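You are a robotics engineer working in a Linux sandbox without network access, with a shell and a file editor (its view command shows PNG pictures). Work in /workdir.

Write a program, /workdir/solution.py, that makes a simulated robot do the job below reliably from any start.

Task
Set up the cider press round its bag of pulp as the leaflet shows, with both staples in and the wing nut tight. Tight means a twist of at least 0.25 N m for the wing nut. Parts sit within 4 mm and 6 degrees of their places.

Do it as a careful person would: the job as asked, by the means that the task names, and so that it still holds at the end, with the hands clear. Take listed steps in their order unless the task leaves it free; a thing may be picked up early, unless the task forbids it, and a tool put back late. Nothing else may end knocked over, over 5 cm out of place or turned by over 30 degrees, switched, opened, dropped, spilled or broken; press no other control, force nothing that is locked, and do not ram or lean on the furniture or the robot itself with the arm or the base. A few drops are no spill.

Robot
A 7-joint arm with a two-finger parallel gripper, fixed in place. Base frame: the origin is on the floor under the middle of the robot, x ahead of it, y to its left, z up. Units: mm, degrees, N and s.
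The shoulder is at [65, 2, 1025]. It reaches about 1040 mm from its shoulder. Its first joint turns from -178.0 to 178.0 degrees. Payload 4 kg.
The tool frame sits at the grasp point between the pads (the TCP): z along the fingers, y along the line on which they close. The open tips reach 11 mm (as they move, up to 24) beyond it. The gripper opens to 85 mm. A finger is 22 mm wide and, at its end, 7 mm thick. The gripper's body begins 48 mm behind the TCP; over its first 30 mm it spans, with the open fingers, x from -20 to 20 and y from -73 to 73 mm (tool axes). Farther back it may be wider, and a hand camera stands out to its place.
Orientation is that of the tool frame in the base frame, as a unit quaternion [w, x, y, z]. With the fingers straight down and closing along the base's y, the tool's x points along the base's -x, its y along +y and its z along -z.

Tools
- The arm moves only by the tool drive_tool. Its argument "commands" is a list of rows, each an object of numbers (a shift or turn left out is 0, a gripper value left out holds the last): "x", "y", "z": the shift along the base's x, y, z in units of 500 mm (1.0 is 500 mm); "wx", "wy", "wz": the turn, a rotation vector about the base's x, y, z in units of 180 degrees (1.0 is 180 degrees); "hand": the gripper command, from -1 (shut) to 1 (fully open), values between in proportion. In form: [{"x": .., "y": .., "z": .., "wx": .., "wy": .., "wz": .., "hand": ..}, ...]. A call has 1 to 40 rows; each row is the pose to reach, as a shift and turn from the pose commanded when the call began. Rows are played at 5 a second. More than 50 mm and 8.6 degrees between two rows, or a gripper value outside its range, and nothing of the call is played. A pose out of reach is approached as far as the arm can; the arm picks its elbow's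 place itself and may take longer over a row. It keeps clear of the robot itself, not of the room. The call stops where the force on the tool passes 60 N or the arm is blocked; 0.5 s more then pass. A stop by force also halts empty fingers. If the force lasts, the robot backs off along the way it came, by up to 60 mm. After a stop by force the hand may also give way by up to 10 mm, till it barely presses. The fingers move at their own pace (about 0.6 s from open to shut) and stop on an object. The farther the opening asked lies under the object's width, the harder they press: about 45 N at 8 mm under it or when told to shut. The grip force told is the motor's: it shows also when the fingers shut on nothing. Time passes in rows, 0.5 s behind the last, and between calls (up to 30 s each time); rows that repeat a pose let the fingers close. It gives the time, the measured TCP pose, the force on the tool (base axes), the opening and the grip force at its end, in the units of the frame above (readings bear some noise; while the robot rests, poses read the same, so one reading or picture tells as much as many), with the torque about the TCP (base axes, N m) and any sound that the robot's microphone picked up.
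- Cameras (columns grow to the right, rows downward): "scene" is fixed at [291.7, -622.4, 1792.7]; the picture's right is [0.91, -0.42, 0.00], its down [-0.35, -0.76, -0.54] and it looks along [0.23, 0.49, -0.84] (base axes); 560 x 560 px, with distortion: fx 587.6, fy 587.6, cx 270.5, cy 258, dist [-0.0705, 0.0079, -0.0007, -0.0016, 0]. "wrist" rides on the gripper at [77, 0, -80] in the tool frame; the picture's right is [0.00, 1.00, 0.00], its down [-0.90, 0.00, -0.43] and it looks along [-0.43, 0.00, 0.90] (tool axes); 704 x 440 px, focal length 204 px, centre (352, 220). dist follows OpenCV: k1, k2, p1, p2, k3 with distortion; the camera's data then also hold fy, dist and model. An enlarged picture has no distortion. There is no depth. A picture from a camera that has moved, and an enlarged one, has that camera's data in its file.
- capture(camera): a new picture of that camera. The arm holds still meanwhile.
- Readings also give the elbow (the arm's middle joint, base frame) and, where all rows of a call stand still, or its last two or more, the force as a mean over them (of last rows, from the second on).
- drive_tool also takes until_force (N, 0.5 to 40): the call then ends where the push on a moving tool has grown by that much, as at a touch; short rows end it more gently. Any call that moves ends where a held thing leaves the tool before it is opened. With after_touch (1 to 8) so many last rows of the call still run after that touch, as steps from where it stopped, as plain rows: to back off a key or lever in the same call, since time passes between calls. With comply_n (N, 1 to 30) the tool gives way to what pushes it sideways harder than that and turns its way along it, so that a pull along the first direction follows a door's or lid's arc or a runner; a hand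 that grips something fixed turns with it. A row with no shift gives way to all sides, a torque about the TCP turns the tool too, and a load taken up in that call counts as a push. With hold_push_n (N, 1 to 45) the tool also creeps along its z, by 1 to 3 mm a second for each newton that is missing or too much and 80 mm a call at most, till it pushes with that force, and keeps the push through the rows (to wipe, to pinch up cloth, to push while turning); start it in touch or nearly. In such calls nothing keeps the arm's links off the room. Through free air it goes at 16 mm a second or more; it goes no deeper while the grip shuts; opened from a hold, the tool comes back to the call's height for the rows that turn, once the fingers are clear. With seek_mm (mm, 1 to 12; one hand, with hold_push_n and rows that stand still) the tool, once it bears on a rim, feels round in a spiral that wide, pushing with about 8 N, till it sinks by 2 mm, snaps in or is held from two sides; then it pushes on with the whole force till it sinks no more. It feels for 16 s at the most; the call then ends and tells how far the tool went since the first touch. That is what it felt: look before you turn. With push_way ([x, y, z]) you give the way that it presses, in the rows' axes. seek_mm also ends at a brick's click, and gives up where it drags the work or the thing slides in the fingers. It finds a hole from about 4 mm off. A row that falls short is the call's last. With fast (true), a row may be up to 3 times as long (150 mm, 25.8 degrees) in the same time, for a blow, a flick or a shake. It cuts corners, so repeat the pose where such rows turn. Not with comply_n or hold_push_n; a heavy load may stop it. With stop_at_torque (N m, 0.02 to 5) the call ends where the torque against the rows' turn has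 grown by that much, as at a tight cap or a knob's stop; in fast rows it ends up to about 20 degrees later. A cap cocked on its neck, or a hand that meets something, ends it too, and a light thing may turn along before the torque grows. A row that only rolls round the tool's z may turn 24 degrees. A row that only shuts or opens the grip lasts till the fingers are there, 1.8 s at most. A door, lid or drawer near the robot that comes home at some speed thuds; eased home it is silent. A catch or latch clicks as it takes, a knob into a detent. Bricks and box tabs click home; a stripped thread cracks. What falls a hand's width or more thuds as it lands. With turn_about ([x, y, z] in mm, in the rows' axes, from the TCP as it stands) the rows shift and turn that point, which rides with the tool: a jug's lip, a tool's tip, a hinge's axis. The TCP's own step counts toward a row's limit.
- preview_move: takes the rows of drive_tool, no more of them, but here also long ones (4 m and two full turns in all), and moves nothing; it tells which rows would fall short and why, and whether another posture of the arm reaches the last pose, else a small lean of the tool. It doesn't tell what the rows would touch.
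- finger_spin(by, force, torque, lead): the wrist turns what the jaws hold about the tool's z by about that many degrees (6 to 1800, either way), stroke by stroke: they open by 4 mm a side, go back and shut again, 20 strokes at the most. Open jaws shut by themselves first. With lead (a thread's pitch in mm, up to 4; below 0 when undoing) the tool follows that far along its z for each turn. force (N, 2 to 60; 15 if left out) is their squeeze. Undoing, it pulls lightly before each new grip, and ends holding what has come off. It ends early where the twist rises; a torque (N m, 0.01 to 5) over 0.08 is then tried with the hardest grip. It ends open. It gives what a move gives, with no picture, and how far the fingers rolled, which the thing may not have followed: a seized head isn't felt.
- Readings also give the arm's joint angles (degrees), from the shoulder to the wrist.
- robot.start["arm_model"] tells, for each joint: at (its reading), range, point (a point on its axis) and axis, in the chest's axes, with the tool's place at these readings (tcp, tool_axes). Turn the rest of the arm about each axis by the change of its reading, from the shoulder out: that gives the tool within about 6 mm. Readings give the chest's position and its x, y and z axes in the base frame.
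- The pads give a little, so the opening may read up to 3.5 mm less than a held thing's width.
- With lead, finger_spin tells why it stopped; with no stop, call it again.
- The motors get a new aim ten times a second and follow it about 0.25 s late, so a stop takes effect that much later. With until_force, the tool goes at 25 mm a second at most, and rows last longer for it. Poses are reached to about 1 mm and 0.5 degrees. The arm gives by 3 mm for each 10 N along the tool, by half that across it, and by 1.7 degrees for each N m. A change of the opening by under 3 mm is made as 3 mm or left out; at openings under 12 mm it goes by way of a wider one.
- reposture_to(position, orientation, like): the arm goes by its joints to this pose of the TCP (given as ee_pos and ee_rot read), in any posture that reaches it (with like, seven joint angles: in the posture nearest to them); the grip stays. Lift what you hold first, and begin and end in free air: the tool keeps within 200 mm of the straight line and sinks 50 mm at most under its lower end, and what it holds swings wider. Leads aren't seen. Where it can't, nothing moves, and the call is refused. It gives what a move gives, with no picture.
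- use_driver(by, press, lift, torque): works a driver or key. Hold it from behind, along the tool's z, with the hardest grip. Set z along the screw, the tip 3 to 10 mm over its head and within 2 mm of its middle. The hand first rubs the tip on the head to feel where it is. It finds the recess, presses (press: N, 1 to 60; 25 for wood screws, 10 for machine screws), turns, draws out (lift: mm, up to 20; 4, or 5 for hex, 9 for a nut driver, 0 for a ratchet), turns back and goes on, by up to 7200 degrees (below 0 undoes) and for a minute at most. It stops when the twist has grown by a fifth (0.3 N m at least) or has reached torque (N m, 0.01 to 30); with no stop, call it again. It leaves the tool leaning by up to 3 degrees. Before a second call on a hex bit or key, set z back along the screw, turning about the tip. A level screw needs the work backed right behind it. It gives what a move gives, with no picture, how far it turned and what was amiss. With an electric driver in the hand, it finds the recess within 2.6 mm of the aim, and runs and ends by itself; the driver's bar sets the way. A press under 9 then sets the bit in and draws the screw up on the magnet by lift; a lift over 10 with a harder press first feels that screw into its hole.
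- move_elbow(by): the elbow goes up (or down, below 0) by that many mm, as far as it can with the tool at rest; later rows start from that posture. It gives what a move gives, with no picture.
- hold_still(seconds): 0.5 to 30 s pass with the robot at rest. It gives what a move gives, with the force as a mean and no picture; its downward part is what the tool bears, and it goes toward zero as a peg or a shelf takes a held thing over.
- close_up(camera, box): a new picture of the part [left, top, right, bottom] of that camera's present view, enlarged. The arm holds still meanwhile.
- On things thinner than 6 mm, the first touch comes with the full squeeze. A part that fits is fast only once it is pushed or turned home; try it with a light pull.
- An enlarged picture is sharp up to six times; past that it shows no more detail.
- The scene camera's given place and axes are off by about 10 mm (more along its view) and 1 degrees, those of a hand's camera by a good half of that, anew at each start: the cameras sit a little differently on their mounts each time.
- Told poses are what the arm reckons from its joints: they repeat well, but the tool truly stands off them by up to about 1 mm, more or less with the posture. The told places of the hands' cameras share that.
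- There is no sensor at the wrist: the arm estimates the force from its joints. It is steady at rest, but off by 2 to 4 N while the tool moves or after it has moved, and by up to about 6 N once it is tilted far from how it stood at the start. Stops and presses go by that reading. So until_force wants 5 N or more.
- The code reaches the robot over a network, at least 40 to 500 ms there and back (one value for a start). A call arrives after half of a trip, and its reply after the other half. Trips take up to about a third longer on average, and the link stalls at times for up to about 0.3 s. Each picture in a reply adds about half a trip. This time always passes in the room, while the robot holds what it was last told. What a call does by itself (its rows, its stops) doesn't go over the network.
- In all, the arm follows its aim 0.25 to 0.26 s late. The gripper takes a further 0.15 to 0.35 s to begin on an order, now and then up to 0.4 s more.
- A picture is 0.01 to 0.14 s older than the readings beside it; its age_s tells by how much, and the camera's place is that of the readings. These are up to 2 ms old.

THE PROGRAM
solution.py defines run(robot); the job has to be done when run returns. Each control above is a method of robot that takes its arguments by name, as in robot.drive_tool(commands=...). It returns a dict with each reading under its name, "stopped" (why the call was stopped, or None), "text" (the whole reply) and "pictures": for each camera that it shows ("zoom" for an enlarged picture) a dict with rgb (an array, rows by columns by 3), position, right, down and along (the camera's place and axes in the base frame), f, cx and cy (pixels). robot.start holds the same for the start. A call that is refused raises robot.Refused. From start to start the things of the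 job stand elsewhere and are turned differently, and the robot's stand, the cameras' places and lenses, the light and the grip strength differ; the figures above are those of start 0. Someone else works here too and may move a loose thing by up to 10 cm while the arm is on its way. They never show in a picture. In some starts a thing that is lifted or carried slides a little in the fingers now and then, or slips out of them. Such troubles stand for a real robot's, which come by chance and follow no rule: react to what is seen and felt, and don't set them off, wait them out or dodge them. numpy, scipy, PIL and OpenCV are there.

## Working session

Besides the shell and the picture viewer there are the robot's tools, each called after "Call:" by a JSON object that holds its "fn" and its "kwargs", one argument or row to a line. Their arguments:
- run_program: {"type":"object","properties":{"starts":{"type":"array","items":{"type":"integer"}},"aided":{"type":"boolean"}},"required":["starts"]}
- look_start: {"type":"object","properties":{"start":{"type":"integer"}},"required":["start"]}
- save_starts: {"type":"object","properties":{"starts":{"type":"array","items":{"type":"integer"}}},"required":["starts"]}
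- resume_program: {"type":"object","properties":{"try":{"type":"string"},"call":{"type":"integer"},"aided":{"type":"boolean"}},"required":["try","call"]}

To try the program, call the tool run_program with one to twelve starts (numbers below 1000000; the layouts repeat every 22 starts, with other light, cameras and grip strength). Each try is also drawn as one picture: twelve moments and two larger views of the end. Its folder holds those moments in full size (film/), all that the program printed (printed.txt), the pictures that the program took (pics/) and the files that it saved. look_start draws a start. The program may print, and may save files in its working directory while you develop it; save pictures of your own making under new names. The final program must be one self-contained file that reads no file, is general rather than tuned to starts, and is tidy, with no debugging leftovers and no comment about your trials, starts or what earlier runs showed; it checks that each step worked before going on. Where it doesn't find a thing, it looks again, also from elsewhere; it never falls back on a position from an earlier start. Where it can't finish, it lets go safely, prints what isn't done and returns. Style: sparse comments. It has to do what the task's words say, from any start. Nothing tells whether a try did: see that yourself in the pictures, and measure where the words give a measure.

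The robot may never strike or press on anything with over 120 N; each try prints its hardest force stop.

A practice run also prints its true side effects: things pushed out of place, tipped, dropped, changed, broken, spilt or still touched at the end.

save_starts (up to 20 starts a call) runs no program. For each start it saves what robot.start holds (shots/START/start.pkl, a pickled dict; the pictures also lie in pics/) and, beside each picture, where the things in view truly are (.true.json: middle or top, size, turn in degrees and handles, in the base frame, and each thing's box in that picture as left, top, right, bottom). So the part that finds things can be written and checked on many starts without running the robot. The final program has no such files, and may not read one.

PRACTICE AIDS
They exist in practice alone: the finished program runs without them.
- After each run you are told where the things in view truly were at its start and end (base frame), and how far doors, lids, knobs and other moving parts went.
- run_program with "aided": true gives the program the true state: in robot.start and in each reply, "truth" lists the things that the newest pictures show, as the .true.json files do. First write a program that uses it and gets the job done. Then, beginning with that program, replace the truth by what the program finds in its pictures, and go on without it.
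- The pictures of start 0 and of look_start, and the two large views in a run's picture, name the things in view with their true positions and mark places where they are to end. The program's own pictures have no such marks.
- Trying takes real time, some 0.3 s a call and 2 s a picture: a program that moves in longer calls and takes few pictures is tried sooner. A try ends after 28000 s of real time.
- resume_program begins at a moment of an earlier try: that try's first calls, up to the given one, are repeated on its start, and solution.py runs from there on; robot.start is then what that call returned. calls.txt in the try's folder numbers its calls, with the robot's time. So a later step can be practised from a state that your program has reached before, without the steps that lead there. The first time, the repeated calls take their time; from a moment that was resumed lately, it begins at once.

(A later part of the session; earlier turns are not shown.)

```bash
cd /workdir; cat src/d_arm.py; sed -n 1,270p src/e_job.py
```

```text
# ---------------------------------------------------------------- the arm

DOWN = np.diag([1.0, -1.0, -1.0])


class Trouble(Exception):
    """A step did not work."""


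class DeadEnd(Trouble):
    """Trying again would not help."""


class Arm:
    """Moves in polar terms round the shoulder: azimuth, radius, height, two leans and the wrist's twist."""

    def __init__(self, robot):
        self.robot = robot
        start = robot.start
        chest = frame(np.array(start['chest axes']).T, start['chest position'])
        joints = apply(chest, [*start['arm_model']['point'], start['arm_model']['tcp']])
        self.shoulder = np.append(joints[0, :2], joints[1, 2])
        self.upper, self.fore, self.hand = norm(joints[[3, 5, 7]] - joints[[1, 3, 5]], axis=1)
        self.reach = self.upper + self.fore - 7
        self.bias = np.zeros(3)
        self.note(start)

    def note(self, reply):
        self.T = frame(Rotation.from_quat(np.roll(reply['ee_rot'], -1)).as_matrix(), reply['ee_pos'] + self.bias)
        self.gap, self.joints = reply['finger_gap'], np.array(reply['joint angles'])
        self.force, self.torque = np.array(reply['contact_force']), np.array(reply['torque'])
        self.stopped = reply['stopped']
        return self.stopped

    def call(self, control, **arguments):
        try:
            return self.note(getattr(self.robot, control)(**arguments))
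        except self.robot.Refused as refusal:
            raise Trouble(f'a move was refused ({refusal})')

    def bearing(self, point):
        x, y = point[:2] - self.shoulder[:2]
        return np.degrees(np.arctan2(y, x)), np.hypot(x, y)

    def polar(self, T):
        azimuth, radius = self.bearing(T[:3, 3])
        R = rotation([0, 0, -azimuth]) @ T[:3, :3]
        lean = unit(np.cross(-UP, R[:, 2])) * angle_between(-UP, R[:, 2])
        return np.array([azimuth, radius, T[2, 3], lean[0], lean[1], yaw_of(rotation(-lean) @ R)])

    def from_polar(self, azimuth, radius, z, sideways=0.0, inward=0.0, twist=0.0):
        R = rotation([sideways, inward, 0]) @ rotation([0, 0, twist]) @ DOWN
        return pose(*self.shoulder[:2], 0, azimuth) @ frame(R, [radius, 0, z])

    def wrist(self, T):
        return T[:3, 3] - self.hand * T[:3, 2]

    def posture(self, T, most_twist=165):
        """Joint angles for this pose with the elbow straight up, or None where it is out of range."""
        azimuth, radius = self.bearing(self.wrist(T))
        height = self.wrist(T)[2] - self.shoulder[2]
        span = np.hypot(radius, height)
        if not 265 < span < self.reach:
            return None
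        bend = np.arccos((span ** 2 - self.upper ** 2 - self.fore ** 2) / (2 * self.upper * self.fore))
        lift = np.arctan2(radius, height) - np.arcsin(self.fore * np.sin(bend) / span)
        bend, lift = np.degrees([bend, lift])
        M = rotation([0, -lift - bend, 0]) @ rotation([0, 0, -azimuth]) @ T[:3, :3] @ np.diag([-1, -1, 1])
        roll = wrap(-np.degrees(np.arctan2(M[1, 2], M[0, 2])), 180) if M[2, 2] < 0.999 else 0.0
        M = rotation([0, 0, roll]) @ M
        pitch, twist = np.degrees([np.arctan2(M[0, 2], M[2, 2]), np.arctan2(-M[1, 0], M[1, 1])])
        if abs(pitch) < 116 and abs(twist) <= most_twist:
            return [azimuth, lift, 0.0, bend, roll, pitch, twist]

    def forearm(self, T):
        azimuth, lift = self.posture(T)[:2]
        elbow = self.shoulder + self.upper * rotation([0, 0, azimuth]) @ rotation([0, lift, 0]) @ UP
        return np.linspace(elbow, self.wrist(T), 24)

    def pulled_in(self, T, limit=np.inf):
        """The nearest pose toward the shoulder that is in reach and within this radius."""
        azimuth, radius = self.bearing(T[:3, 3])
        for step in np.arange(max(0, radius - limit), 400, 4):
            if self.posture(shifted(T, -step * level(azimuth)), 180):
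                return shifted(T, -step * level(azimuth))
        return T

    def viewpoint(self, centre, distance, sideways=0.0, inward=0.0, twist=0.0):
        """A pose from which the hand camera sees this point clear of the fingers."""
        R = self.from_polar(self.bearing(centre)[0], 0, 0, sideways, inward, twist)[:3, :3]
        return self.pulled_in(frame(R, centre - R @ (CAMERA[:3, 3] + distance * unit([-0.1, 0, 1]))))

    def leg(self, A, B, step, turn):
        """Poses from A to B, eased at both ends: straight if the way is short, else round the shoulder."""
        a, b = self.polar(A), self.polar(B)
        shift, spin = B[:3, 3] - A[:3, 3], rotvec(B @ inv(A))
        straight = norm(shift[:2]) < 120 and abs(b[5] - a[5]) < 90

        def at(s):
            return shifted(turned(A, s * spin), s * shift) if straight else self.from_polar(*(a + s * (b - a)))

        rate = max(max(norm(at(s + 0.02)[:3, 3] - at(s)[:3, 3]) / step, norm(rotvec(at(s + 0.02) @ inv(at(s)))) / turn)
                   for s in (0, 0.49, 0.98)) / 0.02
        count = int(np.ceil(rate)) + (2 if rate > 1 else 0) or 1
        pace = np.minimum(np.minimum(np.arange(count), np.arange(count)[::-1]) + 1, 3)
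        return [at(s) for s in np.cumsum(pace) / pace.sum()]

    def play(self, poses, gap=None, **options):
        base = self.T
        for k in range(0, len(poses), 40):
            rows = [dict(zip(('x', 'y', 'z', 'wx', 'wy', 'wz'),
                             np.r_[(T[:3, 3] - base[:3, 3]) / 500, rotvec(T @ inv(base)) / 180].tolist()))
                    for T in poses[k:k + 40]]
            if gap is not None:
                rows[0]['hand'] = float(np.clip(gap / 42.5 - 1, -1, 1))
            if self.call('drive_tool', commands=rows, **options):
                break
            base = poses[k + len(rows) - 1]
        return self.stopped

    def move(self, *goals, step=42.0, turn=7.8, **options):
        """Drives through the goals; returns why it stopped early, if it did."""
        poses = [self.T]
        for goal in goals:
            poses += self.leg(poses[-1], goal, step, turn)
        return self.play(poses[1:] + poses[-1:], **options)

    def go(self, *goals, **options):
        if self.move(*goals, **options):
            raise Trouble(f'the arm was stopped on its way ({self.stopped})')
        if norm(self.T[:3, 3] - goals[-1][:3, 3]) > 12 or norm(rotvec(self.T @ inv(goals[-1]))) > 4:
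            raise Trouble('the arm fell short of its goal')

    def fingers(self, gap):
        self.play([self.T] * 4, gap)
        return self.gap

    @property
    def contortion(self):
        """How far the joints have strayed from the posture with the elbow up."""
        joints = self.posture(self.T, 180)
        return 180 if joints is None else abs(self.joints - joints).max()

    def reposture(self, T):
        orientation = np.roll(Rotation.from_matrix(T[:3, :3]).as_quat(), 1).tolist()
        self.call('reposture_to', position=T[:3, 3].tolist(), orientation=orientation,
                  like=[float(q) for q in self.posture(T, 180) or self.joints])

    def resting_torque(self):
        readings = []
        for _ in range(3):
            self.call('hold_still', seconds=0.5)
            readings.append(self.torque)
        return np.mean(readings, axis=0)

    def look(self, mount, points=None):
        """A view of the hand camera, enlarged to hold these points."""
        if points is None:
            picture = self.robot.capture(camera='wrist')['pictures']['wrist']
        else:
            native = self.robot.start['pictures']['wrist']
            size = np.array(native['rgb'].shape[1::-1])
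            q = apply(inv(self.T @ CAMERA @ mount), points)
            uv = np.clip([native['cx'], native['cy']] + native['f'] * q[:, :2] / np.maximum(q[:, 2:], 1), 0, size)
            half = size / 2 * np.clip(((uv.max(0) - uv.min(0)) / size).max(), 0.17, 0.99)
            middle = np.clip((uv.max(0) + uv.min(0)) / 2, half, size - half)
            corners = np.r_[middle - half, middle + half].round().astype(int).tolist()
            picture = self.robot.close_up(camera='wrist', box=corners)['pictures']['zoom']
        view = View(picture, self.gap, mount)
        self.bias += 0.3 * (view.tool - self.T)[:3, 3]
        self.T = view.tool
        return view


# ---------------------------------------------------------------- choosing a grip

MOST_LEAN = 68


class Grip:
    """The tool's pose in a thing's frame, with the width held and the opening to come with."""

    def __init__(self, T, width, cost):
        self.T, self.width, self.cost, self.opening = T, width, cost, width + 18


def grips_of(thing):
    """Grips from above, tilted about the closing line and, for far things, rolled out of it."""
    up = thing.T[2, :3]
    floor = (thing.kind.shape.corners @ up).min()
    rolls = (0, 8, -8, 16, -16) if thing.kind in (NOTCHED, PLAIN, NUT) or thing.lie else (0,)
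    for at, axis, width, cost in thing.kind.grips:
        slant = abs(up @ axis)
        if slant > 0.55:
            continue
        above = unit(up - (up @ axis) * axis)
        at = at + above * max(0, floor + 9.5 + slant * (width / 2 + 12) - at @ up) / (above @ up)
        for y, tilt, roll in itertools.product((axis, -axis), range(-56, 57, 8), rolls):
            z = rotation(tilt * y) @ -above
            R = np.array([np.cross(y, z), y, z]).T @ rotation([roll, 0, 0])
            lean = np.radians(abs(tilt))
            tip = at + above * (8.5 * np.sin(lean) + 7.5 * (np.cos(lean) - 1) + abs(roll) / 8)
            yield Grip(frame(R, tip - (fingertip(width) - 7.5) * R[:, 2]), width, cost + abs(tilt) / 10 + abs(roll) / 2)


def crowding(gap, wanted):
    return np.inf if gap < 0.2 else 3 * max(0, 1 - gap / wanted) ** 2 + 3 * max(0, 1 - gap)


def room_for_hand(arm, T, opening, things, shifts):
    """The least gap between these things and the arm, with the tool at these shifts from this pose."""
    skin = hand_shape(round(opening)).skin
    return min(gap_between(arm.forearm(T), np.eye(4), things, 80) - 50,
               *(gap_between(skin, shifted(T, shift), things, 12) for shift in shifts))


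def off_table(T, gap, table):
    return apply(T, hand_shape(round(gap)).corners)[:, 2].min() - table


def room_to_let_go(arm, T, width, others, table):
    if not all(arm.posture(shifted(T, up * UP)) for up in (0, 60)):
        return -np.inf
    return min(room_for_hand(arm, T, width + 7, others, np.outer((0, 20, 45, 80), UP)),
               4 * off_table(T, width + 7, table))


def leaning(kind, goal, grip, limit, table):
    """The goal, tipped as far as the hand needs to stay off the table, and by how much; None past the limit."""
    way = goal[:3, :3] @ grip.T[:3, 2]
    for lean in range(0, limit + 1, 5):
        if angle_between(way, -UP) - lean < MOST_LEAN:
            tipped = turned(goal, lean * unit(np.cross(UP, way)), apply(goal, kind.shape.middle))
            tipped = kind.grounded(tipped, kind.bottom(goal)) if lean else goal
            if off_table(tipped @ grip.T, grip.width + 7, table) > (3 if lean < limit else 0.2):
                return tipped, lean


def strain(arm, T):
    """The cost of holding the tool like this: it grows near the joints' limits and as the wrist gets straight."""
    if (joints := arm.posture(T)) is None:
        return np.inf
    bend, roll, pitch, twist = joints[3:]
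    if bend > 124 or pitch < 8:
        return np.inf
    return 0.4 * (twist / 165) ** 4 + 2 * (roll / 90) ** 2 + 2 * ramp(pitch, 35, 8) + 2 * ramp(bend, 112, 124)


def cost_of_taking(arm, thing, grip, others, table):
    """Also chooses how far the fingers open."""
    T, costs = thing.T @ grip.T, {}
    way_in = np.outer((0, 20, 45, 80), -T[:3, 2])
    for side, cost in ((9, 0), (5, 0.5), (2.5, 2)):
        opening = min(grip.width + 2 * side, 84)
        cost += crowding(off_table(T, opening, table), 2)
        for things, shifts, wanted in (([thing], way_in, 3), (others, [*way_in, way_in[-1] + 90 * UP], 10)):
            cost += crowding(room_for_hand(arm, T, opening, things, shifts), wanted) if cost < np.inf else 0
        costs[opening] = cost
        if cost < 2 - side / 6:
            break
    grip.opening = min(costs, key=costs.get)
    return costs[grip.opening]


def plan(arm, thing, goals, others, table):
    """The cheapest grip that takes the thing to one of the goals (pose, cost, lean allowed): cost, grip and goal."""
    best, kind = (np.inf, None, None), thing.kind
    for grip in sorted(grips_of(thing), key=lambda g: g.cost):
        T = thing.T @ grip.T
        start = grip.cost + strain(arm, T)
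        if start > best[0] - 0.2 or start == np.inf or off_table(T, grip.width + 5, table) < 0:
            continue
        if not arm.posture(shifted(T, (60 if kind is HALF else 35) * UP)):
            continue
        ends, tippings = [], {}
        for goal, cost, limit in goals:
            if (lie := (*goal[2].round(3), limit)) not in tippings:
                tipped = leaning(kind, goal, grip, limit, table)
                tippings[lie] = tipped and (inv(goal) @ tipped[0], tipped[1])
            if tippings[lie]:
                goal, lean = goal @ tippings[lie][0], tippings[lie][1]
                ends.append((cost + lean / 5 + strain(arm, goal @ grip.T), goal))
        ends.sort(key=lambda e: e[0])
        if ends and start + ends[0][0] < best[0]:
            start += cost_of_taking(arm, thing, grip, others, table)
            for cost, goal in ends:
                if start + cost < best[0] - 0.2:
                    cost += crowding(room_to_let_go(arm, goal @ grip.T, grip.width, others, table), 7)
                    best = min(best, (start + cost, grip, goal), key=lambda o: o[0])
    return best


def way_out(thing, others):
    """The level shift that the thing needs before it can rise clear of its neighbours."""
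    def room(shift, heights):
        return min(gap_between(thing.kind.shape.skin, shifted(thing.T, shift + up * UP), others, 8) for up in heights)

    options = [np.zeros(3)] + [far * level(angle) for far in (10, 22, 40) for angle in range(0, 360, 30)]
    least = min(room(options[0], [2]), 3) - 1
    for wanted in (3, 1, -1):
        for shift in options:
            if room(shift, (10, 20, 35, 55)) > wanted and min(room(shift * part, [3]) for part in (0.5, 1)) > least:
                return shift
    return options[0]


# ---------------------------------------------------------------- the job

STEPS = HALF, HALF, STAPLE, STAPLE, LID, LID, NOTCHED, NOTCHED, PLAIN, PLAIN, PLATE, NUT
REGRIP_COST = 6.5
TIGHT = 0.6  # N m
STOWED = pose(z=36)


class Job:
    def __init__(self, robot):
        self.robot, self.arm = robot, Arm(robot)
        self.mount, self.press = np.eye(4), None
        self.fixtures, self.parts, self.trodden = [], [], []
        self.held = self.grip = self.origin = self.goal = self.lost = None
        self.repairs = 0

    @property
    def table(self):
        return self.press.T[2, 3]

    def look(self, points=None):
        return self.arm.look(self.mount, points)

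    def others(self, *but):
        return [t for t in [self.press, *self.fixtures, *self.parts] if t not in but]

    def placed(self, kind):
        return [t for t in self.parts if t.kind is kind and t.place is not None]

    def loose(self, kind=None):
        return [t for t in self.parts if t.place is None and kind in (None, t.kind)]

    def to_do(self):
        return [kind for k, kind in enumerate(STEPS) if STEPS[:k + 1].count(kind) > len(self.placed(kind))]

    def missing(self):
        known = [t.kind for t in (*self.parts, *self.fixtures, self.lost) if t]
        kinds = HALF, LEAFLET, LID, NOTCHED, PLAIN, PLATE, NUT
        return [kind for kind in kinds for _ in range((STEPS.count(kind) or 1) - known.count(kind))]

    def empty_holders(self):
        return [t for t in self.fixtures if t.kind is HOLDER and all(part.holder is not t for part in self.parts)]

    def lies_flat(self, thing):
        return abs(thing.laid_flat(self.table) - thing.T).max() < 0.5 and thing.rest_axes()[..., 2].max() > 0.9995

    def inland(self, point):
        """How far a point lies inside the part of the table on which things have been seen to stand."""
        hull = cv2.convexHull(np.float32([*self.trodden, self.press.T[:2, 3]]))
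        return cv2.pointPolygonTest(hull, point[:2].tolist(), True)

    def on_press(self, thing):
        return norm((thing.middle - self.press.middle)[:2]) < 125

    # ---- finding things

    def find_press(self):
        arm, scene = self.arm, self.robot.start['pictures']['scene']
        eye, along = np.array(scene['position']), np.array(scene['along'])
        ahead = arm.bearing(eye + along * (TABLE - eye[2]) / along[2])[0]
        for azimuth in np.clip(ahead + np.array([0, 45, -45, 90, -90, 135, -135]), -160, 160):
            arm.reposture(arm.from_polar(azimuth, 500, TABLE + 380, 0, -15))
            search = Search([self.look()], pose(*arm.shoulder[:2], TABLE, azimuth), (280, 760, -330, 330), [])
            score, self.press = search.best(PRESS, freedom=UNCALIBRATED)
            if score > 0.15 and self.calibrate():
                return
        self.press = None
        raise Trouble('the press was not found')

    def calibrate(self):
        arm, press, sights, close_ups = self.arm, self.press, [], []
        for sideways, twist in ((20, 100), (-20, -100), (0, 0)):
            arm.go(arm.viewpoint(press.T[:3, 3] + 60 * UP, 340, sideways, 0, twist))
            view = self.look(apply(press.T, [*drum(150, 0, 40).reshape(-1, 3), 235 * UP]))
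            own = Search([view], press.T, (-30, 30, -30, 30), []).best(PRESS, tries=3, freedom=UNCALIBRATED)[1]
            if own is None:
                return False
            face_press(own, view)
            sights.append((view, own))
            if twist:
                close_ups.append(self.look(apply(arm.T, box(-14, 14, -58, 58, -30, 16).reshape(-1, 3))))
        press.T = pose(*own.T[:3, 3], yaw_of(own.T))
        self.mount = calibrate(press, sights, self.mount)
        for view, own in sights:
            own.T = press.T
            fit(own, [view], (), UNCALIBRATED)
        for view in close_ups:
            view.T = view.told @ self.mount
            score, pads = find_pads(view)
            if score > 0.6:
                sights.append((view, pads))
        self.mount = calibrate(press, sights, self.mount)
        return min(agreement(press, [view]) for view, _ in sights[:3]) > 0.45

    def look_down(self, spot, distance, size, sideways=0, twist=0):
        lean = np.interp(self.arm.bearing(spot)[1], (230, 380, 540, 760), (14, -6, -6, -24))
        self.travel(self.arm.viewpoint(spot, distance, sideways, lean, twist))
        deep, wide = size
        return self.look(apply(pose(*spot, self.arm.bearing(spot)[0]), [[-deep, 0, 0], [deep, 0, 0], [0, wide, 0], [0, -wide, 0]]))

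    def look_round(self, point, size, height=None):
        """Yields views of the table round this point, from one side after another."""
        spot = np.append(point[:2], height or self.table + 60 * (norm((point - self.press.middle)[:2]) < 150))
        for sideways, twist in ((0, 0), (20, 60), (-20, -60)):
            yield self.look_down(spot, 400, size, sideways, twist)

    def take_stock(self, views, patch, limits):
        """Forgets standing parts that these views show to be gone, and searches them for what is missing."""
        for thing in [t for t in self.loose() if t.lie == 0 and self.lies_flat(t)]:
            showing = [v for v in views if v.shows(thing, self.others(thing))]
            if showing and confirm(thing, showing, self.others(thing)) < FOUND:
                self.parts.remove(thing)
        search = Search(views, patch, limits, self.others())
        for kind in self.missing():
            score, thing = search.best(kind)
            if score > FOUND:
                (self.fixtures if kind is LEAFLET else self.parts).append(thing)
                self.trodden.append(thing.middle[:2])
                search.cover([thing])

    def survey(self, aside=0):
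        azimuth, radius = self.arm.bearing(self.press.T[:3, 3])
        patch = pose(*self.arm.shoulder[:2], self.table, azimuth)
        views = [self.look_down(apply(patch, (radius + out) * level(turn + aside)), 440, (200, 290))
                 for turn, out in ((36, -10), (0, -30), (-36, -10), (-38, 220), (-12, 220), (12, 220), (38, 220))]
        self.take_stock(views, patch, (100, 980, -780, 780))

    def find_holders(self):
        """The staples stand in their holders, to either side in front of the press."""
        for side in (1, -1):
            spot, views = self.press.T @ pose(-118, side * 180), []
            if any(t.kind is HOLDER and side * apply(inv(self.press.T), t.middle)[1] > 0 for t in self.fixtures):
                continue
            for view, far in zip(self.look_round(spot[:3, 3], (140, 170)), (40, 80, 140)):
                views.append(view)
                score, holder = Search(views, spot, (-far, far, -far, far), self.others()).best(HOLDER)
```

```bash
cd /workdir; sed -n 271,560p src/e_job.py
```

```text
                if score > FOUND + 0.13 / len(views):
                    self.fixtures.append(holder)
                    self.parts.append(Thing(STAPLE, holder.T @ STOWED, holder))
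                    self.trodden.append(holder.middle[:2])
                    break

    def hunt(self, kind, point, likely):
        """The lost part, if it is seen near this point and a closer look bears that out; and the views."""
        views, tried = list(self.look_round(point, (160, 190))), []
        patch, limits = pose(*point[:2], self.table), (-170, 170, -170, 170)
        self.take_stock(views, patch, limits)
        things = [Thing(kind, T) for T in likely if norm((T[:3, 3] - point)[:2]) < 220]
        found = [(confirm(thing, views, self.others(), ON_PRESS), thing) for thing in things]
        if kind is not STAPLE:
            found.append(Search(views, patch, limits, self.others()).best(kind))
        hunt = Hunt(views, patch[:3, 3], self.others())
        for tilts in ([(0, 0, 0)], [(25, 0, 0), (-25, 0, 0), (0, 25, 0), (0, -25, 0)]):
            found = sorted(found + hunt.candidates(kind, tilts), key=lambda f: -f[0])
            if found[0][0] > 0.58:
                break
        best = FOUND + 0.06, None
        for score, thing in found:
            if score > 0.3 and best[0] < 0.6 and len(tried) < 4 and all(norm(thing.middle - other) > 10 for other in tried):
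                tried.append(thing.middle)
                close = list(self.look_round(thing.middle, [kind.shape.radius + 30] * 2, thing.middle[2]))
                flat = Thing(kind, thing.laid_flat(self.table))
                flat_score = 0 if kind is STAPLE and thing.lie == 0 else confirm(flat, close, self.others())
                if max(score := confirm(thing, close, self.others(), ASKEW), flat_score) > best[0]:
                    best = max(score, flat_score), flat if flat_score > score - 0.1 else thing
        return best[1], views

    def find_lost(self):
        """Looks for the part that fell or was moved, first where it was last, then round about."""
        kind, point = self.lost.kind, self.lost.middle
        holders = self.empty_holders() if kind is STAPLE else []
        likely = [shifted(goal, 12 * (kind is NUT) * UP) for goal in self.goals(kind) if yaw_of(goal) >= 0 or kind.period == 360]
        around = sorted((point + 190 * level(angle) for angle in range(0, 360, 60)), key=lambda p: -self.inland(p))
        for spot in [point, *(p for p in around if self.inland(p) > -130 and self.arm.bearing(p)[1] > 260)]:
            thing, views = self.hunt(kind, spot, likely + [holder.T @ STOWED for holder in holders])
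            if thing:
                break
        else:
            raise DeadEnd(f'the {kind.name} is lost')
        self.lost = None
        self.parts.append(thing)
        for holder in holders:
            if norm((holder.T @ STOWED - thing.T)[:3, 3] / [6, 6, 12]) < 1 and thing.T[2, 2] > 0.97:
                thing.T, thing.holder = holder.T @ STOWED, holder
        if norm((point - self.press.middle)[:2]) < 200 or self.on_press(thing):
            self.check_press(views, thing)

    # ---- checking the press

    def drift(self, view):
        return drift([self.press, *self.placed(HALF)], view, self.others())

    def refit(self, thing, views, shift):
        """Measures a part on the press in views that show the press shifted by this much: score and part as seen."""
        best, others = (0, thing), self.others(thing)
        freedoms = [END_ON] if thing.kind is STAPLE else [ON_PRESS, ASKEW, ((0, 0, 8, 24, 24, 0), ASKEW[1])][:len(views)]
        for freedom in freedoms:
            seen = Thing(thing.kind, shifted(thing.T, shift))
            score = fit(seen, views, others, freedom)
            if score > best[0] + 0.03:
                best = score, Thing(thing.kind, shifted(seen.T, -shift))
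        return best

    def place_of(self, thing):
        """Which of its kind's places the thing is in, if any; one that was set right often may be farther off."""
        kind, slack = thing.kind, 0.25 * min(self.repairs, 4)
        for k, place in enumerate(kind.places):
            own = inv(self.press.T @ place) @ thing.T
            off = apply(own, kind.shape.middle) - kind.shape.middle
            turn = max(angle_between(own[:3, 2], UP), abs(wrap(yaw_of(own), kind.period)) if kind not in (PLATE, NUT) else 0)
            if norm(off[:2]) < 2.6 + slack and -9 < off[2] < 3 + slack and turn < 4.5 + slack:
                return k

    def check_press(self, views, newcomer):
        """Measures the parts that lie open on the press anew; what one view leaves in doubt is settled from three sides."""
        shift = np.mean([self.drift(view) for view in views], axis=0)
        for thing in [t for t in self.parts if t is newcomer or t.place is not None and t.kind in (NOTCHED, PLAIN)]:
            showing = [v for v in views if thing is newcomer or v.shows(thing, self.others(thing))]
            if not showing or not self.on_press(thing):
                continue
            score, seen = self.refit(thing, showing, shift)
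            if len(views) == 1 and (score < (0.42 if thing.kind is STAPLE else 0.55) or self.place_of(seen) is None):
                return self.check_press(list(self.look_round(self.press.middle, (130, 130), self.table + 150)), newcomer)
            if score < 0.4:
                self.lose(thing)
                raise Trouble(f'the {thing.kind.name} is not seen on the press')
            thing.T, thing.place = seen.T, self.place_of(seen)
            self.repairs += thing.place is None

    def lose(self, thing):
        self.parts.remove(thing)
        self.lost = thing

    # ---- moving

    def aloft(self, T):
        """This pose, raised and drawn in so that the hand and its load pass over everything."""
        points = hand_shape(40).corners
        if self.held:
            points = np.vstack([points, apply(inv(self.grip.T), self.held.kind.shape.corners)])
        rise = self.table + SPINDLE_TOP + 28 - apply(T, points)[:, 2].min()
        return self.arm.pulled_in(shifted(T, max(0, rise) * UP), self.arm.bearing(self.press.T[:3, 3])[1] + 110)

    def go(self, *goals, **options):
        try:
            self.arm.go(*goals, **options)
        finally:
            self.check_hold()

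    def travel(self, goal, **options):
        arm = self.arm
        self.unwind(goal, 48)
        self.go(self.aloft(arm.T), self.aloft(goal), goal, **options)

    def unwind(self, goal, limit):
        """Raises a sagging elbow and, if the joints have still strayed past the limit, takes a new posture."""
        arm = self.arm
        if abs(arm.joints[2]) > 35:
            with contextlib.suppress(Trouble):
                arm.call('move_elbow', by=250)
        if arm.contortion > limit:
            arm.move(arm.pulled_in(shifted(self.aloft(arm.T), 50 * UP)))
            for T in (goal, arm.from_polar(arm.bearing(arm.T[:3, 3])[0], 480, self.table + 380)):
                with contextlib.suppress(Trouble):
                    arm.reposture(arm.pulled_in(shifted(self.aloft(T), 50 * UP)))
                    break
        self.check_hold()

    def clear_height(self, T, margin):
        """The least height for the tool, at this spot and turn, from which on hand and load keep clear of everything."""
        points = np.vstack([hand_shape(round(self.grip.width)).skin, apply(inv(self.grip.T), self.held.kind.shape.skin)])
        T, others = shifted(T, (self.table - apply(T, points)[:, 2].min()) * UP), self.others(self.held)
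        floor = 120 if len(self.placed(HALF)) + (self.held.kind is HALF) < 2 else 70
        rise = SPINDLE_TOP + 28
        while rise > floor and (room := gap_between(points, shifted(T, (rise - 6) * UP), others, 80) - margin) > 0:
            rise -= max(room, 6)
        return T[2, 3] + max(rise, floor)

    def carry(self, goal):
        """Takes the held part to above this pose, no higher than the things on the way demand."""
        arm = self.arm
        self.unwind(goal, 75)
        route = [arm.T, *arm.leg(arm.T, goal, 30, 7.5)]
        needs = maximum_filter1d([self.clear_height(T, 20) for T in route], 3)
        needs[[0, -1]] = np.maximum(needs[[0, -1]], [arm.T[2, 3], goal[2, 3]])
        steps = np.arange(len(route))
        heights = (needs - 30 * abs(steps - steps[:, None])).max(1)
        self.go(*(arm.pulled_in(shifted(T, (z - T[2, 3]) * UP)) for T, z in zip(route, heights)), step=48, turn=8.3)

    def ease(self, *goals, force=8, step=6):
        """A slow move that ends at a touch; tells whether it did."""
        stopped = self.arm.move(*goals, step=step, turn=3, until_force=force)
        self.check_hold()
        return bool(stopped)

    def check_hold(self):
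        if self.held:
            thing, thing.T = self.held, self.arm.T @ inv(self.grip.T)
            if self.arm.gap < 0.4 * self.grip.width or 'left the tool' in (self.arm.stopped or ''):
                self.held = None
                self.lose(thing)
                raise Trouble(f'the {thing.kind.name} left the fingers')

    # ---- choosing what to take and where to

    def goals(self, kind):
        taken = [t.place for t in self.placed(kind)]
        turns = range(0, 360, 30 if kind in (PLATE, NUT) else kind.period)
        return [self.press.T @ place @ pose(yaw=turn) for k, place in enumerate(kind.places) if k not in taken for turn in turns]

    def rests(self, thing, lie, count=5):
        """Free poses in which the part can lie that way, among the spots where parts have been seen to stand."""
        kind, others = thing.kind, self.others(thing)
        if kind is STAPLE and lie == 0:
            return [(holder.T @ STOWED @ pose(yaw=yaw), 0, 0) for holder in self.empty_holders() for yaw in (0, 180)]
        azimuth, spots = self.arm.bearing(self.press.T[:3, 3])[0], []
        column = np.linspace([0, 0, 10], [0, 0, 130], 7)
        for radius, turn in itertools.product(range(400, 680, 25), range(-66, 67, 3)):
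            spot = pose(*(self.arm.shoulder + radius * level(azimuth + turn))[:2], self.table)
            inside = self.inland(spot[:3, 3])
            if inside > 0:
                spots.append((norm(spot[:2, 3] - thing.middle[:2]) / 1000 + abs(radius - 540) / 300
                              - gap_between(column, spot, others, 85) / 20 - min(inside, 40) / 40, spot))
        apart = []
        for cost, spot in sorted(spots, key=lambda s: s[0]):
            if all(norm(spot - other) > 65 for _, other in apart):
                apart.append((cost, spot))
        rests = [(spot @ pose(yaw=yaw) @ kind.rests[lie], cost - apart[0][0], 0 if lie else kind.righting)
                 for cost, spot in apart[:count] for yaw in range(0, 360, 30 if kind is STAPLE else 45)]
        return [rest for rest in rests if gap_between(kind.shape.skin, rest[0], others) > 8]

    def next_move(self, thing):
        """The best way to bring a part on: to its place if it is upright, else to a better way of lying."""
        goals = [(rest, cost + 2 * REGRIP_COST * (lie > 0), lean) for lie in range(thing.lie)
                 for rest, cost, lean in self.rests(thing, lie)]
        if thing.lie == 0:
            ways = [(norm(apply(goal, thing.kind.shape.middle) - thing.middle), goal) for goal in self.goals(thing.kind)]
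            goals = [(goal, min(way - min(w for w, _ in ways), 60) / 120, 0) for way, goal in ways]
        cost, grip, goal = plan(self.arm, thing, goals, self.others(thing), self.table)
        if thing.kind is NUT and not thing.lie and grip and grip.cost > 0:
            return np.inf, None, None
        return cost, grip, goal

    def relay(self, thing):
        """A move to a rest from which the part is easier to take."""
        before, rests = thing.T, []
        for rest, cost, lean in self.rests(thing, thing.lie, 25):
            thing.T = rest
            if len(rests) < 16 and (onward := self.next_move(thing)[0]) < (np.inf if thing.lie else 3.5):
                rests.append((rest, cost + onward / 3, lean))
        thing.T = before
        cost, grip, rest = plan(self.arm, thing, rests, self.others(thing), self.table)
        return cost / 4 + REGRIP_COST, grip, rest

    def choose(self, kind):
        """The grip (None if there is none), the goal, the part, and whether the goal is its place or a rest on the way."""
        above = [t for t in self.parts if self.on_press(t) and STEPS.index(t.kind) > STEPS.index(kind) and kind is not STAPLE]
        if above:
            thing = max(above, key=lambda t: t.middle[2])
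            thing.place = None
            cost, grip, rest = plan(self.arm, thing, self.rests(thing, 0), self.others(thing), self.table)
            options = [(cost, grip, rest, thing, False)]
        else:
            things = [t for t in self.loose(kind) if self.on_press(t)] or self.loose(kind)
            options = [(*self.next_move(t), t, t.lie == 0) for t in things]
            if all(cost > (REGRIP_COST if final else 1e3) for cost, *_, final in options):
                options += [(*self.relay(t), t, False) for t in things if not t.holder]
        if not options:
            raise Trouble(f'no {kind.name} is in sight')
        return min(options, key=lambda o: o[0])[1:]

    # ---- taking and setting down

    def nudge(self, thing):
        """Pushes a part that cannot be gripped where it lies toward free room, with the shut fingers."""
        arm, others, skin, pushes = self.arm, self.others(thing), thing.kind.shape.skin, []
        azimuth, height = arm.bearing(thing.middle)[0], thing.kind.bottom(thing.T)
        points = apply(thing.T, skin) - thing.middle
        for way in map(level, range(0, 360, 20)):
            rooms = [min(gap_between(skin, shifted(thing.T, far * way + up * UP), others, 45) for up in (2, 16, 30))
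                     for far in (0, 15, 35, 60)]
            end = thing.middle + 60 * way
            if min(rooms) < min(rooms[0], 3) - 1 or self.inland(end) < min(self.inland(thing.middle), 0):
                continue
            behind = thing.middle + way * ((points[abs(points @ np.cross(UP, way)) < 12] @ way).min() - 18)
            for sideways, inward, twist in itertools.product((0, 30, -30), (0, -25, -45, 25), range(-90, 90, 45)):
                R = arm.from_polar(azimuth, 0, 0, sideways, inward, twist)[:3, :3]
                T = frame(R, behind - fingertip(0) * R[:, 2])
                T = shifted(T, (2.5 - off_table(T, 0, height)) * UP)
                cost = abs(arm.bearing(end)[1] - 540) / 4 - rooms[-1] + np.hypot(sideways, inward) / 4
                pushes.append((cost + strain(arm, T) + strain(arm, shifted(T, 75 * way)), T, way))
        for cost, T, way in sorted(pushes, key=lambda p: p[0]):
            way_in = np.outer((0, 20, 45, 80), -T[:3, 2])
            if (cost < np.inf and room_for_hand(arm, T, 0, [thing], way_in) > 1.5
                    and room_for_hand(arm, T, 0, others, [*way_in, *np.outer((25, 50, 75), way)]) > 3):
                break
        else:
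            raise DeadEnd(f'the {thing.kind.name} is out of reach')
        self.travel(arm.pulled_in(shifted(T, way_in[-1])), gap=0)
        self.lose(thing)
        if not self.ease(T) or norm((T - arm.T)[:3, 3]) < 3:
            self.ease(shifted(arm.T, 75 * way), force=12)
        self.go(shifted(arm.T, 4 * UP - 6 * way), arm.pulled_in(shifted(arm.T, way_in[-1])), step=12)

    def grasp(self, thing, grip):
        """Brings the fingers round the part, looking twice on the way, and shuts them."""
        arm, mark = self.arm, thing.holder or thing
        freedom = ON_TABLE if self.lies_flat(mark) else MEASURED
        for near in (False, True):
            view, before = self.look(mark.bounds(15 if near else 40)), mark.middle
            if confirm(mark, [view], self.others(mark, thing), freedom) < FOUND or near and norm(mark.middle - before) > 6:
                raise Trouble(f'the {thing.kind.name} is not where it was')
            if thing.holder:
                thing.T = mark.T @ STOWED @ pose(yaw=180 * (thing.T[:3, 0] @ mark.T[:3, 0] < 0))
            T = thing.T @ grip.T
            if not near:
                self.go(shifted(T, -70 * T[:3, 2]))
            if norm((T - arm.T)[:3, 3]) > 1.2 and self.ease(T, force=10) and norm((T - arm.T)[:3, 3]) > 3:
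                raise Trouble(f'the fingers met something by the {thing.kind.name}')
        if abs(arm.fingers(0) - grip.width + 1) > 5:
            raise Trouble(f'the fingers did not close on the {thing.kind.name}')

    def take(self, thing, grip):
        arm, T, self.grip = self.arm, thing.T @ grip.T, grip
        self.travel(arm.pulled_in(shifted(T, -95 * T[:3, 2])), gap=grip.opening)
        try:
```

```bash
cd /workdir; sed -n 561,810p src/e_job.py
```

```text
            self.grasp(thing, grip)
        except Trouble:
            self.lose(thing)
            raise
        grip.T = inv(thing.T) @ arm.T
        self.held, self.origin = thing, thing.T
        seated = thing.holder or self.on_press(thing) and thing.lie == 0
        shift = np.zeros(3) if seated else way_out(thing, self.others(thing))
        T, thing.holder = shifted(arm.T, shift), None
        if shift.any():
            self.ease(shifted(arm.T, 3 * UP), shifted(T, 3 * UP), force=15)
        self.go(arm.pulled_in(shifted(T, 50 * UP)), step=15)

    def inspect_hold(self, points=()):
        """Measures how the thing sits in the fingers; returns the view."""
        thing = self.held
        view = self.look([*thing.bounds(15), *points])
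        thing.T = view.tool @ inv(self.grip.T)
        if fit_held(thing, view) < 0.4:
            raise Trouble(f'the {thing.kind.name} is not seen in the fingers')
        self.grip.T = inv(thing.T) @ view.tool
        return view

    def seat(self, kind, goal):
        """The goal, moved onto the two holes or notches that take this kind of part."""
        if kind is STAPLE:
            points = np.array([apply(half.T, [11, y, 102]) for half in self.placed(HALF) for y in (-90.1, 90.1)])
        elif kind is PLAIN:
            points = np.array([apply(block.T, [x, 0, 20]) for block in self.placed(NOTCHED) for x in (-24, 24)])
        else:
            return goal
        one, two = points[np.argsort(norm(points - goal[:3, 3], axis=1))[:2]]
        askew = wrap(np.degrees(np.arctan2(*(one - two)[1::-1])) - yaw_of(goal), 180)
        return pose(*(one + two)[:2] / 2, goal[2, 3], yaw_of(goal) + askew * (0.5 if kind is STAPLE else 0.8))

    def bring(self, goal):
        """Lines the held part up over its place; returns the shift by which the press is seen from there."""
        arm, kind = self.arm, self.held.kind
        far, near = np.outer(kind.aside, unit((apply(goal, kind.shape.middle) - self.press.T[:3, 3]) * [1, 1, 0]))
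        self.carry(shifted(goal @ self.grip.T, far + kind.entry * UP))
        self.inspect_hold()
        if room_to_let_go(arm, goal @ self.grip.T, self.grip.width - 3, self.others(self.held), self.table) < -3:
            raise Trouble(f'the {kind.name} sits badly in the fingers')
        entry = shifted(self.seat(kind, goal) @ self.grip.T, near + kind.entry * UP)
        way_in = [shifted(entry, part * (far - near)) for part in (1, 0.5, 0)]
        rise = max(arm.T[2, 3], entry[2, 3], *(self.clear_height(T, 2) for T in way_in)) - entry[2, 3]
        if self.ease(shifted(way_in[0], rise * UP), shifted(entry, rise * UP), entry, step=8):
            raise Trouble(f'the {kind.name} met something on its way down')
        view = self.inspect_hold(apply(goal, drum(70, 0, 0, n=8)[0]))
        shift = self.drift(view)
        for block in self.placed(NOTCHED) if kind is PLAIN else ():
            score, seen = self.refit(block, [view], shift)
            block.T = seen.T if score > 0.55 else block.T
        return shift

    def lower(self, goal):
        """Lets the held part down to this pose, feeling for the way in where it catches."""
        arm, kind, T = self.arm, self.held.kind, goal @ self.grip.T
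        slack = 14 if kind is STAPLE else 3
        self.ease(shifted(T, kind.entry * UP), shifted(T, -min(slack + 2, 10) * UP), force=7, step=2.5)
        if arm.T[2, 3] > T[2, 3] + slack and kind in (STAPLE, PLATE):
            arm.play([arm.T] * 3, hold_push_n=12, seek_mm=5, push_way=[0, 0, -1])
            self.check_hold()
        if arm.T[2, 3] > T[2, 3] + slack:
            raise Trouble(f'the {kind.name} did not go down into its place')

    def hook_in(self, seat, goal):
        """Dips the plain block's outer edge into both notches, draws them into line, levels it and centres it."""
        arm, out = self.arm, unit((goal[:3, 3] - self.press.T[:3, 3]) * [1, 1, 0])
        S, T = seat @ self.grip.T, goal @ self.grip.T
        leant = turned(S, 12 * np.cross(UP, out), seat[:3, 3] + 12 * out)
        stops = [(leant, -1.5, PLAIN.entry), (leant, -1.5, 2.5), *[(leant, 2, 2.5)] * 2, *[(S, 2, 2.5)] * 2,
                 *[(T, 2, 1.5)] * 2, *[(T, -1, 1.5)] * 3, (T, 0, 1.5), (T, 0, -5)]
        for _ in range(2):
            self.ease(*(shifted(at, aside * out + high * UP) for at, aside, high in stops), force=7, step=2)
            if arm.T[2, 3] < T[2, 3] + 3 and norm(rotvec(arm.T @ inv(T))) < 3:
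                return
            self.go(shifted(arm.T, 10 * UP))
        raise Trouble('the plain block did not go down into its notches')

    def set_in_place(self, goal):
        thing, kind = self.held, self.held.kind
        shift = self.bring(goal)
        seat = self.seat(kind, goal)
        if kind is NUT:
            self.screw_down(shifted(seat, shift) @ self.grip.T)
            self.release()
            thing.place = 0
            return
        if kind is PLAIN:
            self.hook_in(shifted(seat, shift), shifted(seat := goal, shift))
        else:
            self.lower(shifted(seat, shift))
        self.release()
        thing.T = seat
        self.check_press([self.look(apply(self.press.T, drum(105, 120, 180).reshape(-1, 3)))], thing)
        if thing.place is None:
            raise Trouble(f'the {kind.name} is not in its place')

    def set_aside(self, rest):
        arm, thing, kind = self.arm, self.held, self.held.kind
        holder = next((t for t in self.empty_holders() if norm((t.T @ STOWED - rest)[:3, 3]) < 5), None)
        self.carry(shifted(rest @ self.grip.T, 50 * UP))
        if holder:
            self.inspect_hold()
            self.ease(shifted(rest @ self.grip.T, kind.entry * UP))
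            before = holder.T
            confirm(holder, [self.inspect_hold(holder.bounds(10))], self.others(holder))
            self.lower(rest := holder.T @ inv(before) @ rest)
        else:
            try:
                self.inspect_hold()
            except Trouble:
                thing.T = arm.T @ inv(self.grip.T)
            T = rest @ self.grip.T
            self.ease(shifted(T, 25 * UP), shifted(T, -8 * UP), force=7, step=4)
        standing = angle_between(rest[:3, 2], UP) < 1
        self.release(UP if standing else -arm.T[:3, 2])
        thing.T, thing.holder = rest, holder
        if not standing:
            self.lose(thing)

    def release(self, way=UP):
        arm, self.held = self.arm, None
        arm.fingers(max(self.grip.width + 7, 15))
        self.go(shifted(arm.T, 25 * way), step=8)
        self.go(arm.pulled_in(shifted(arm.T, 60 * way)))

    # ---- the wing nut

    def screw_down(self, seated):
        """Sets the nut on the spindle and runs it down in half turns till it is tight."""
        arm, heights = self.arm, []
        self.ease(shifted(seated, NUT.entry * UP), seated, force=6, step=2)
        for _ in range(40):
            by = max(arm.polar(arm.T)[5] + 90, 30)
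            stopped = arm.move(turned(arm.T, -by / 2 * UP), turned(arm.T, -by * UP), hold_push_n=6, stop_at_torque=0.3)
            self.check_hold()
            heights.append(arm.T[2, 3] - seated[2, 3])
            if stopped and heights[-1] < 5 and self.tighten():
                return
            if len(heights) > 5 and heights[-1] > heights[-6] - 2:
                break
            if arm.polar(arm.T)[5] < -20:
                self.regrip_nut()
        raise Trouble('the wing nut does not run down the spindle')

    def regrip_nut(self):
        arm, T = self.arm, self.arm.T
        above = shifted(T, 42 * UP)
        arm.fingers(50)
        arm.go(above, turned(above, 90 * UP), turned(above, 180 * UP))
        self.ease(turned(T, 180 * UP))
        arm.fingers(0)
        self.check_hold()

    def tighten(self):
        """Turns on by small steps, letting the fingers come up against the wings; tells whether the nut is tight."""
        arm = self.arm
        while abs(arm.joints[6]) < 165 and arm.polar(arm.T)[5] > -170:
            if arm.play([turned(arm.T, -angle * UP) for angle in (1, 2, 3, 4, 4)]):
                break
            if arm.torque[2] > TIGHT and arm.resting_torque()[2] > TIGHT:
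                return True
        return False

    # ---- the whole job

    def back_off(self):
        """Leaves whatever went wrong the way the hand came."""
        arm = self.arm
        if not self.held and self.grip:
            arm.fingers(max(arm.gap, self.grip.opening))
        if arm.T[2, 3] < self.aloft(arm.T)[2, 3] - 10:
            if self.held:
                self.ease(arm.pulled_in(shifted(arm.T, 60 * UP)), force=20, step=12)
            else:
                arm.move(arm.pulled_in(shifted(arm.T, -70 * arm.T[:3, 2])), step=12)

    def put_down(self):
        """Sets the held part on a free spot or, failing that, back where it was taken from."""
        if thing := self.held:
            rests = [(cost + crowding(room_to_let_go(self.arm, rest @ self.grip.T, self.grip.width, self.others(thing),
                                                     self.table), 7), rest)
                     for lie in {0, Thing(thing.kind, self.origin).lie} for rest, cost, _ in self.rests(thing, lie)
                     if leaning(thing.kind, rest, self.grip, 0, self.table)]
            self.set_aside(min([(1e3, self.origin), *rests], key=lambda r: r[0])[1])

    def advance(self, kind, failures):
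        """Makes one move toward having a part of this kind in its place."""
        goal, self.goal = self.goal, None
        if self.held and goal is not None:
            return self.set_in_place(goal)
        self.put_down()
        if self.lost:
            return self.find_lost()
        if not self.loose(kind):
            self.find_holders() if kind is STAPLE else self.survey((9, -9, 0)[failures % 3])
        grip, goal, thing, final = self.choose(kind)
        if grip is None:
            return self.nudge(thing)
        self.goal = goal if final else None
        self.take(thing, grip)
        self.set_in_place(goal) if final else self.set_aside(goal)

    def work(self):
        """Fits part after part, trying afresh after every trouble."""
        left, failures, moves = len(STEPS), 0, 0
        while self.to_do():
            if len(self.to_do()) < left:
                left, failures, moves, self.repairs = len(self.to_do()), 0, 0, 0
            if (moves := moves + 1) > 40:
                raise DeadEnd('it takes too many moves')
            try:
                self.advance(self.to_do()[0], failures)
            except Trouble as trouble:
                if isinstance(trouble, DeadEnd) or (failures := failures + 1) > 12:
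                    raise
                with contextlib.suppress(Trouble):
                    self.back_off()

    def withdraw(self):
        """Lets go of whatever is held, on a free spot if it can, and lifts the hand clear."""
        for step in (self.back_off, self.put_down, self.let_go, self.rise):
            with contextlib.suppress(Trouble):
                step()

    def let_go(self):
        if self.held:
            self.ease(shifted(self.arm.T, (self.table - self.arm.T[2, 3]) * UP))
            self.release()

    def rise(self):
        self.go(self.aloft(self.arm.T))


def run(robot):
    job = Job(robot)
    try:
        job.find_press()
        job.survey()
        job.find_holders()
        job.work()
        job.rise()
    except Trouble as why:
        if job.press:
            job.withdraw()
        print(f'Stopped: {why}. Not fitted:', ', '.join(kind.name for kind in job.to_do()) or 'nothing')
```

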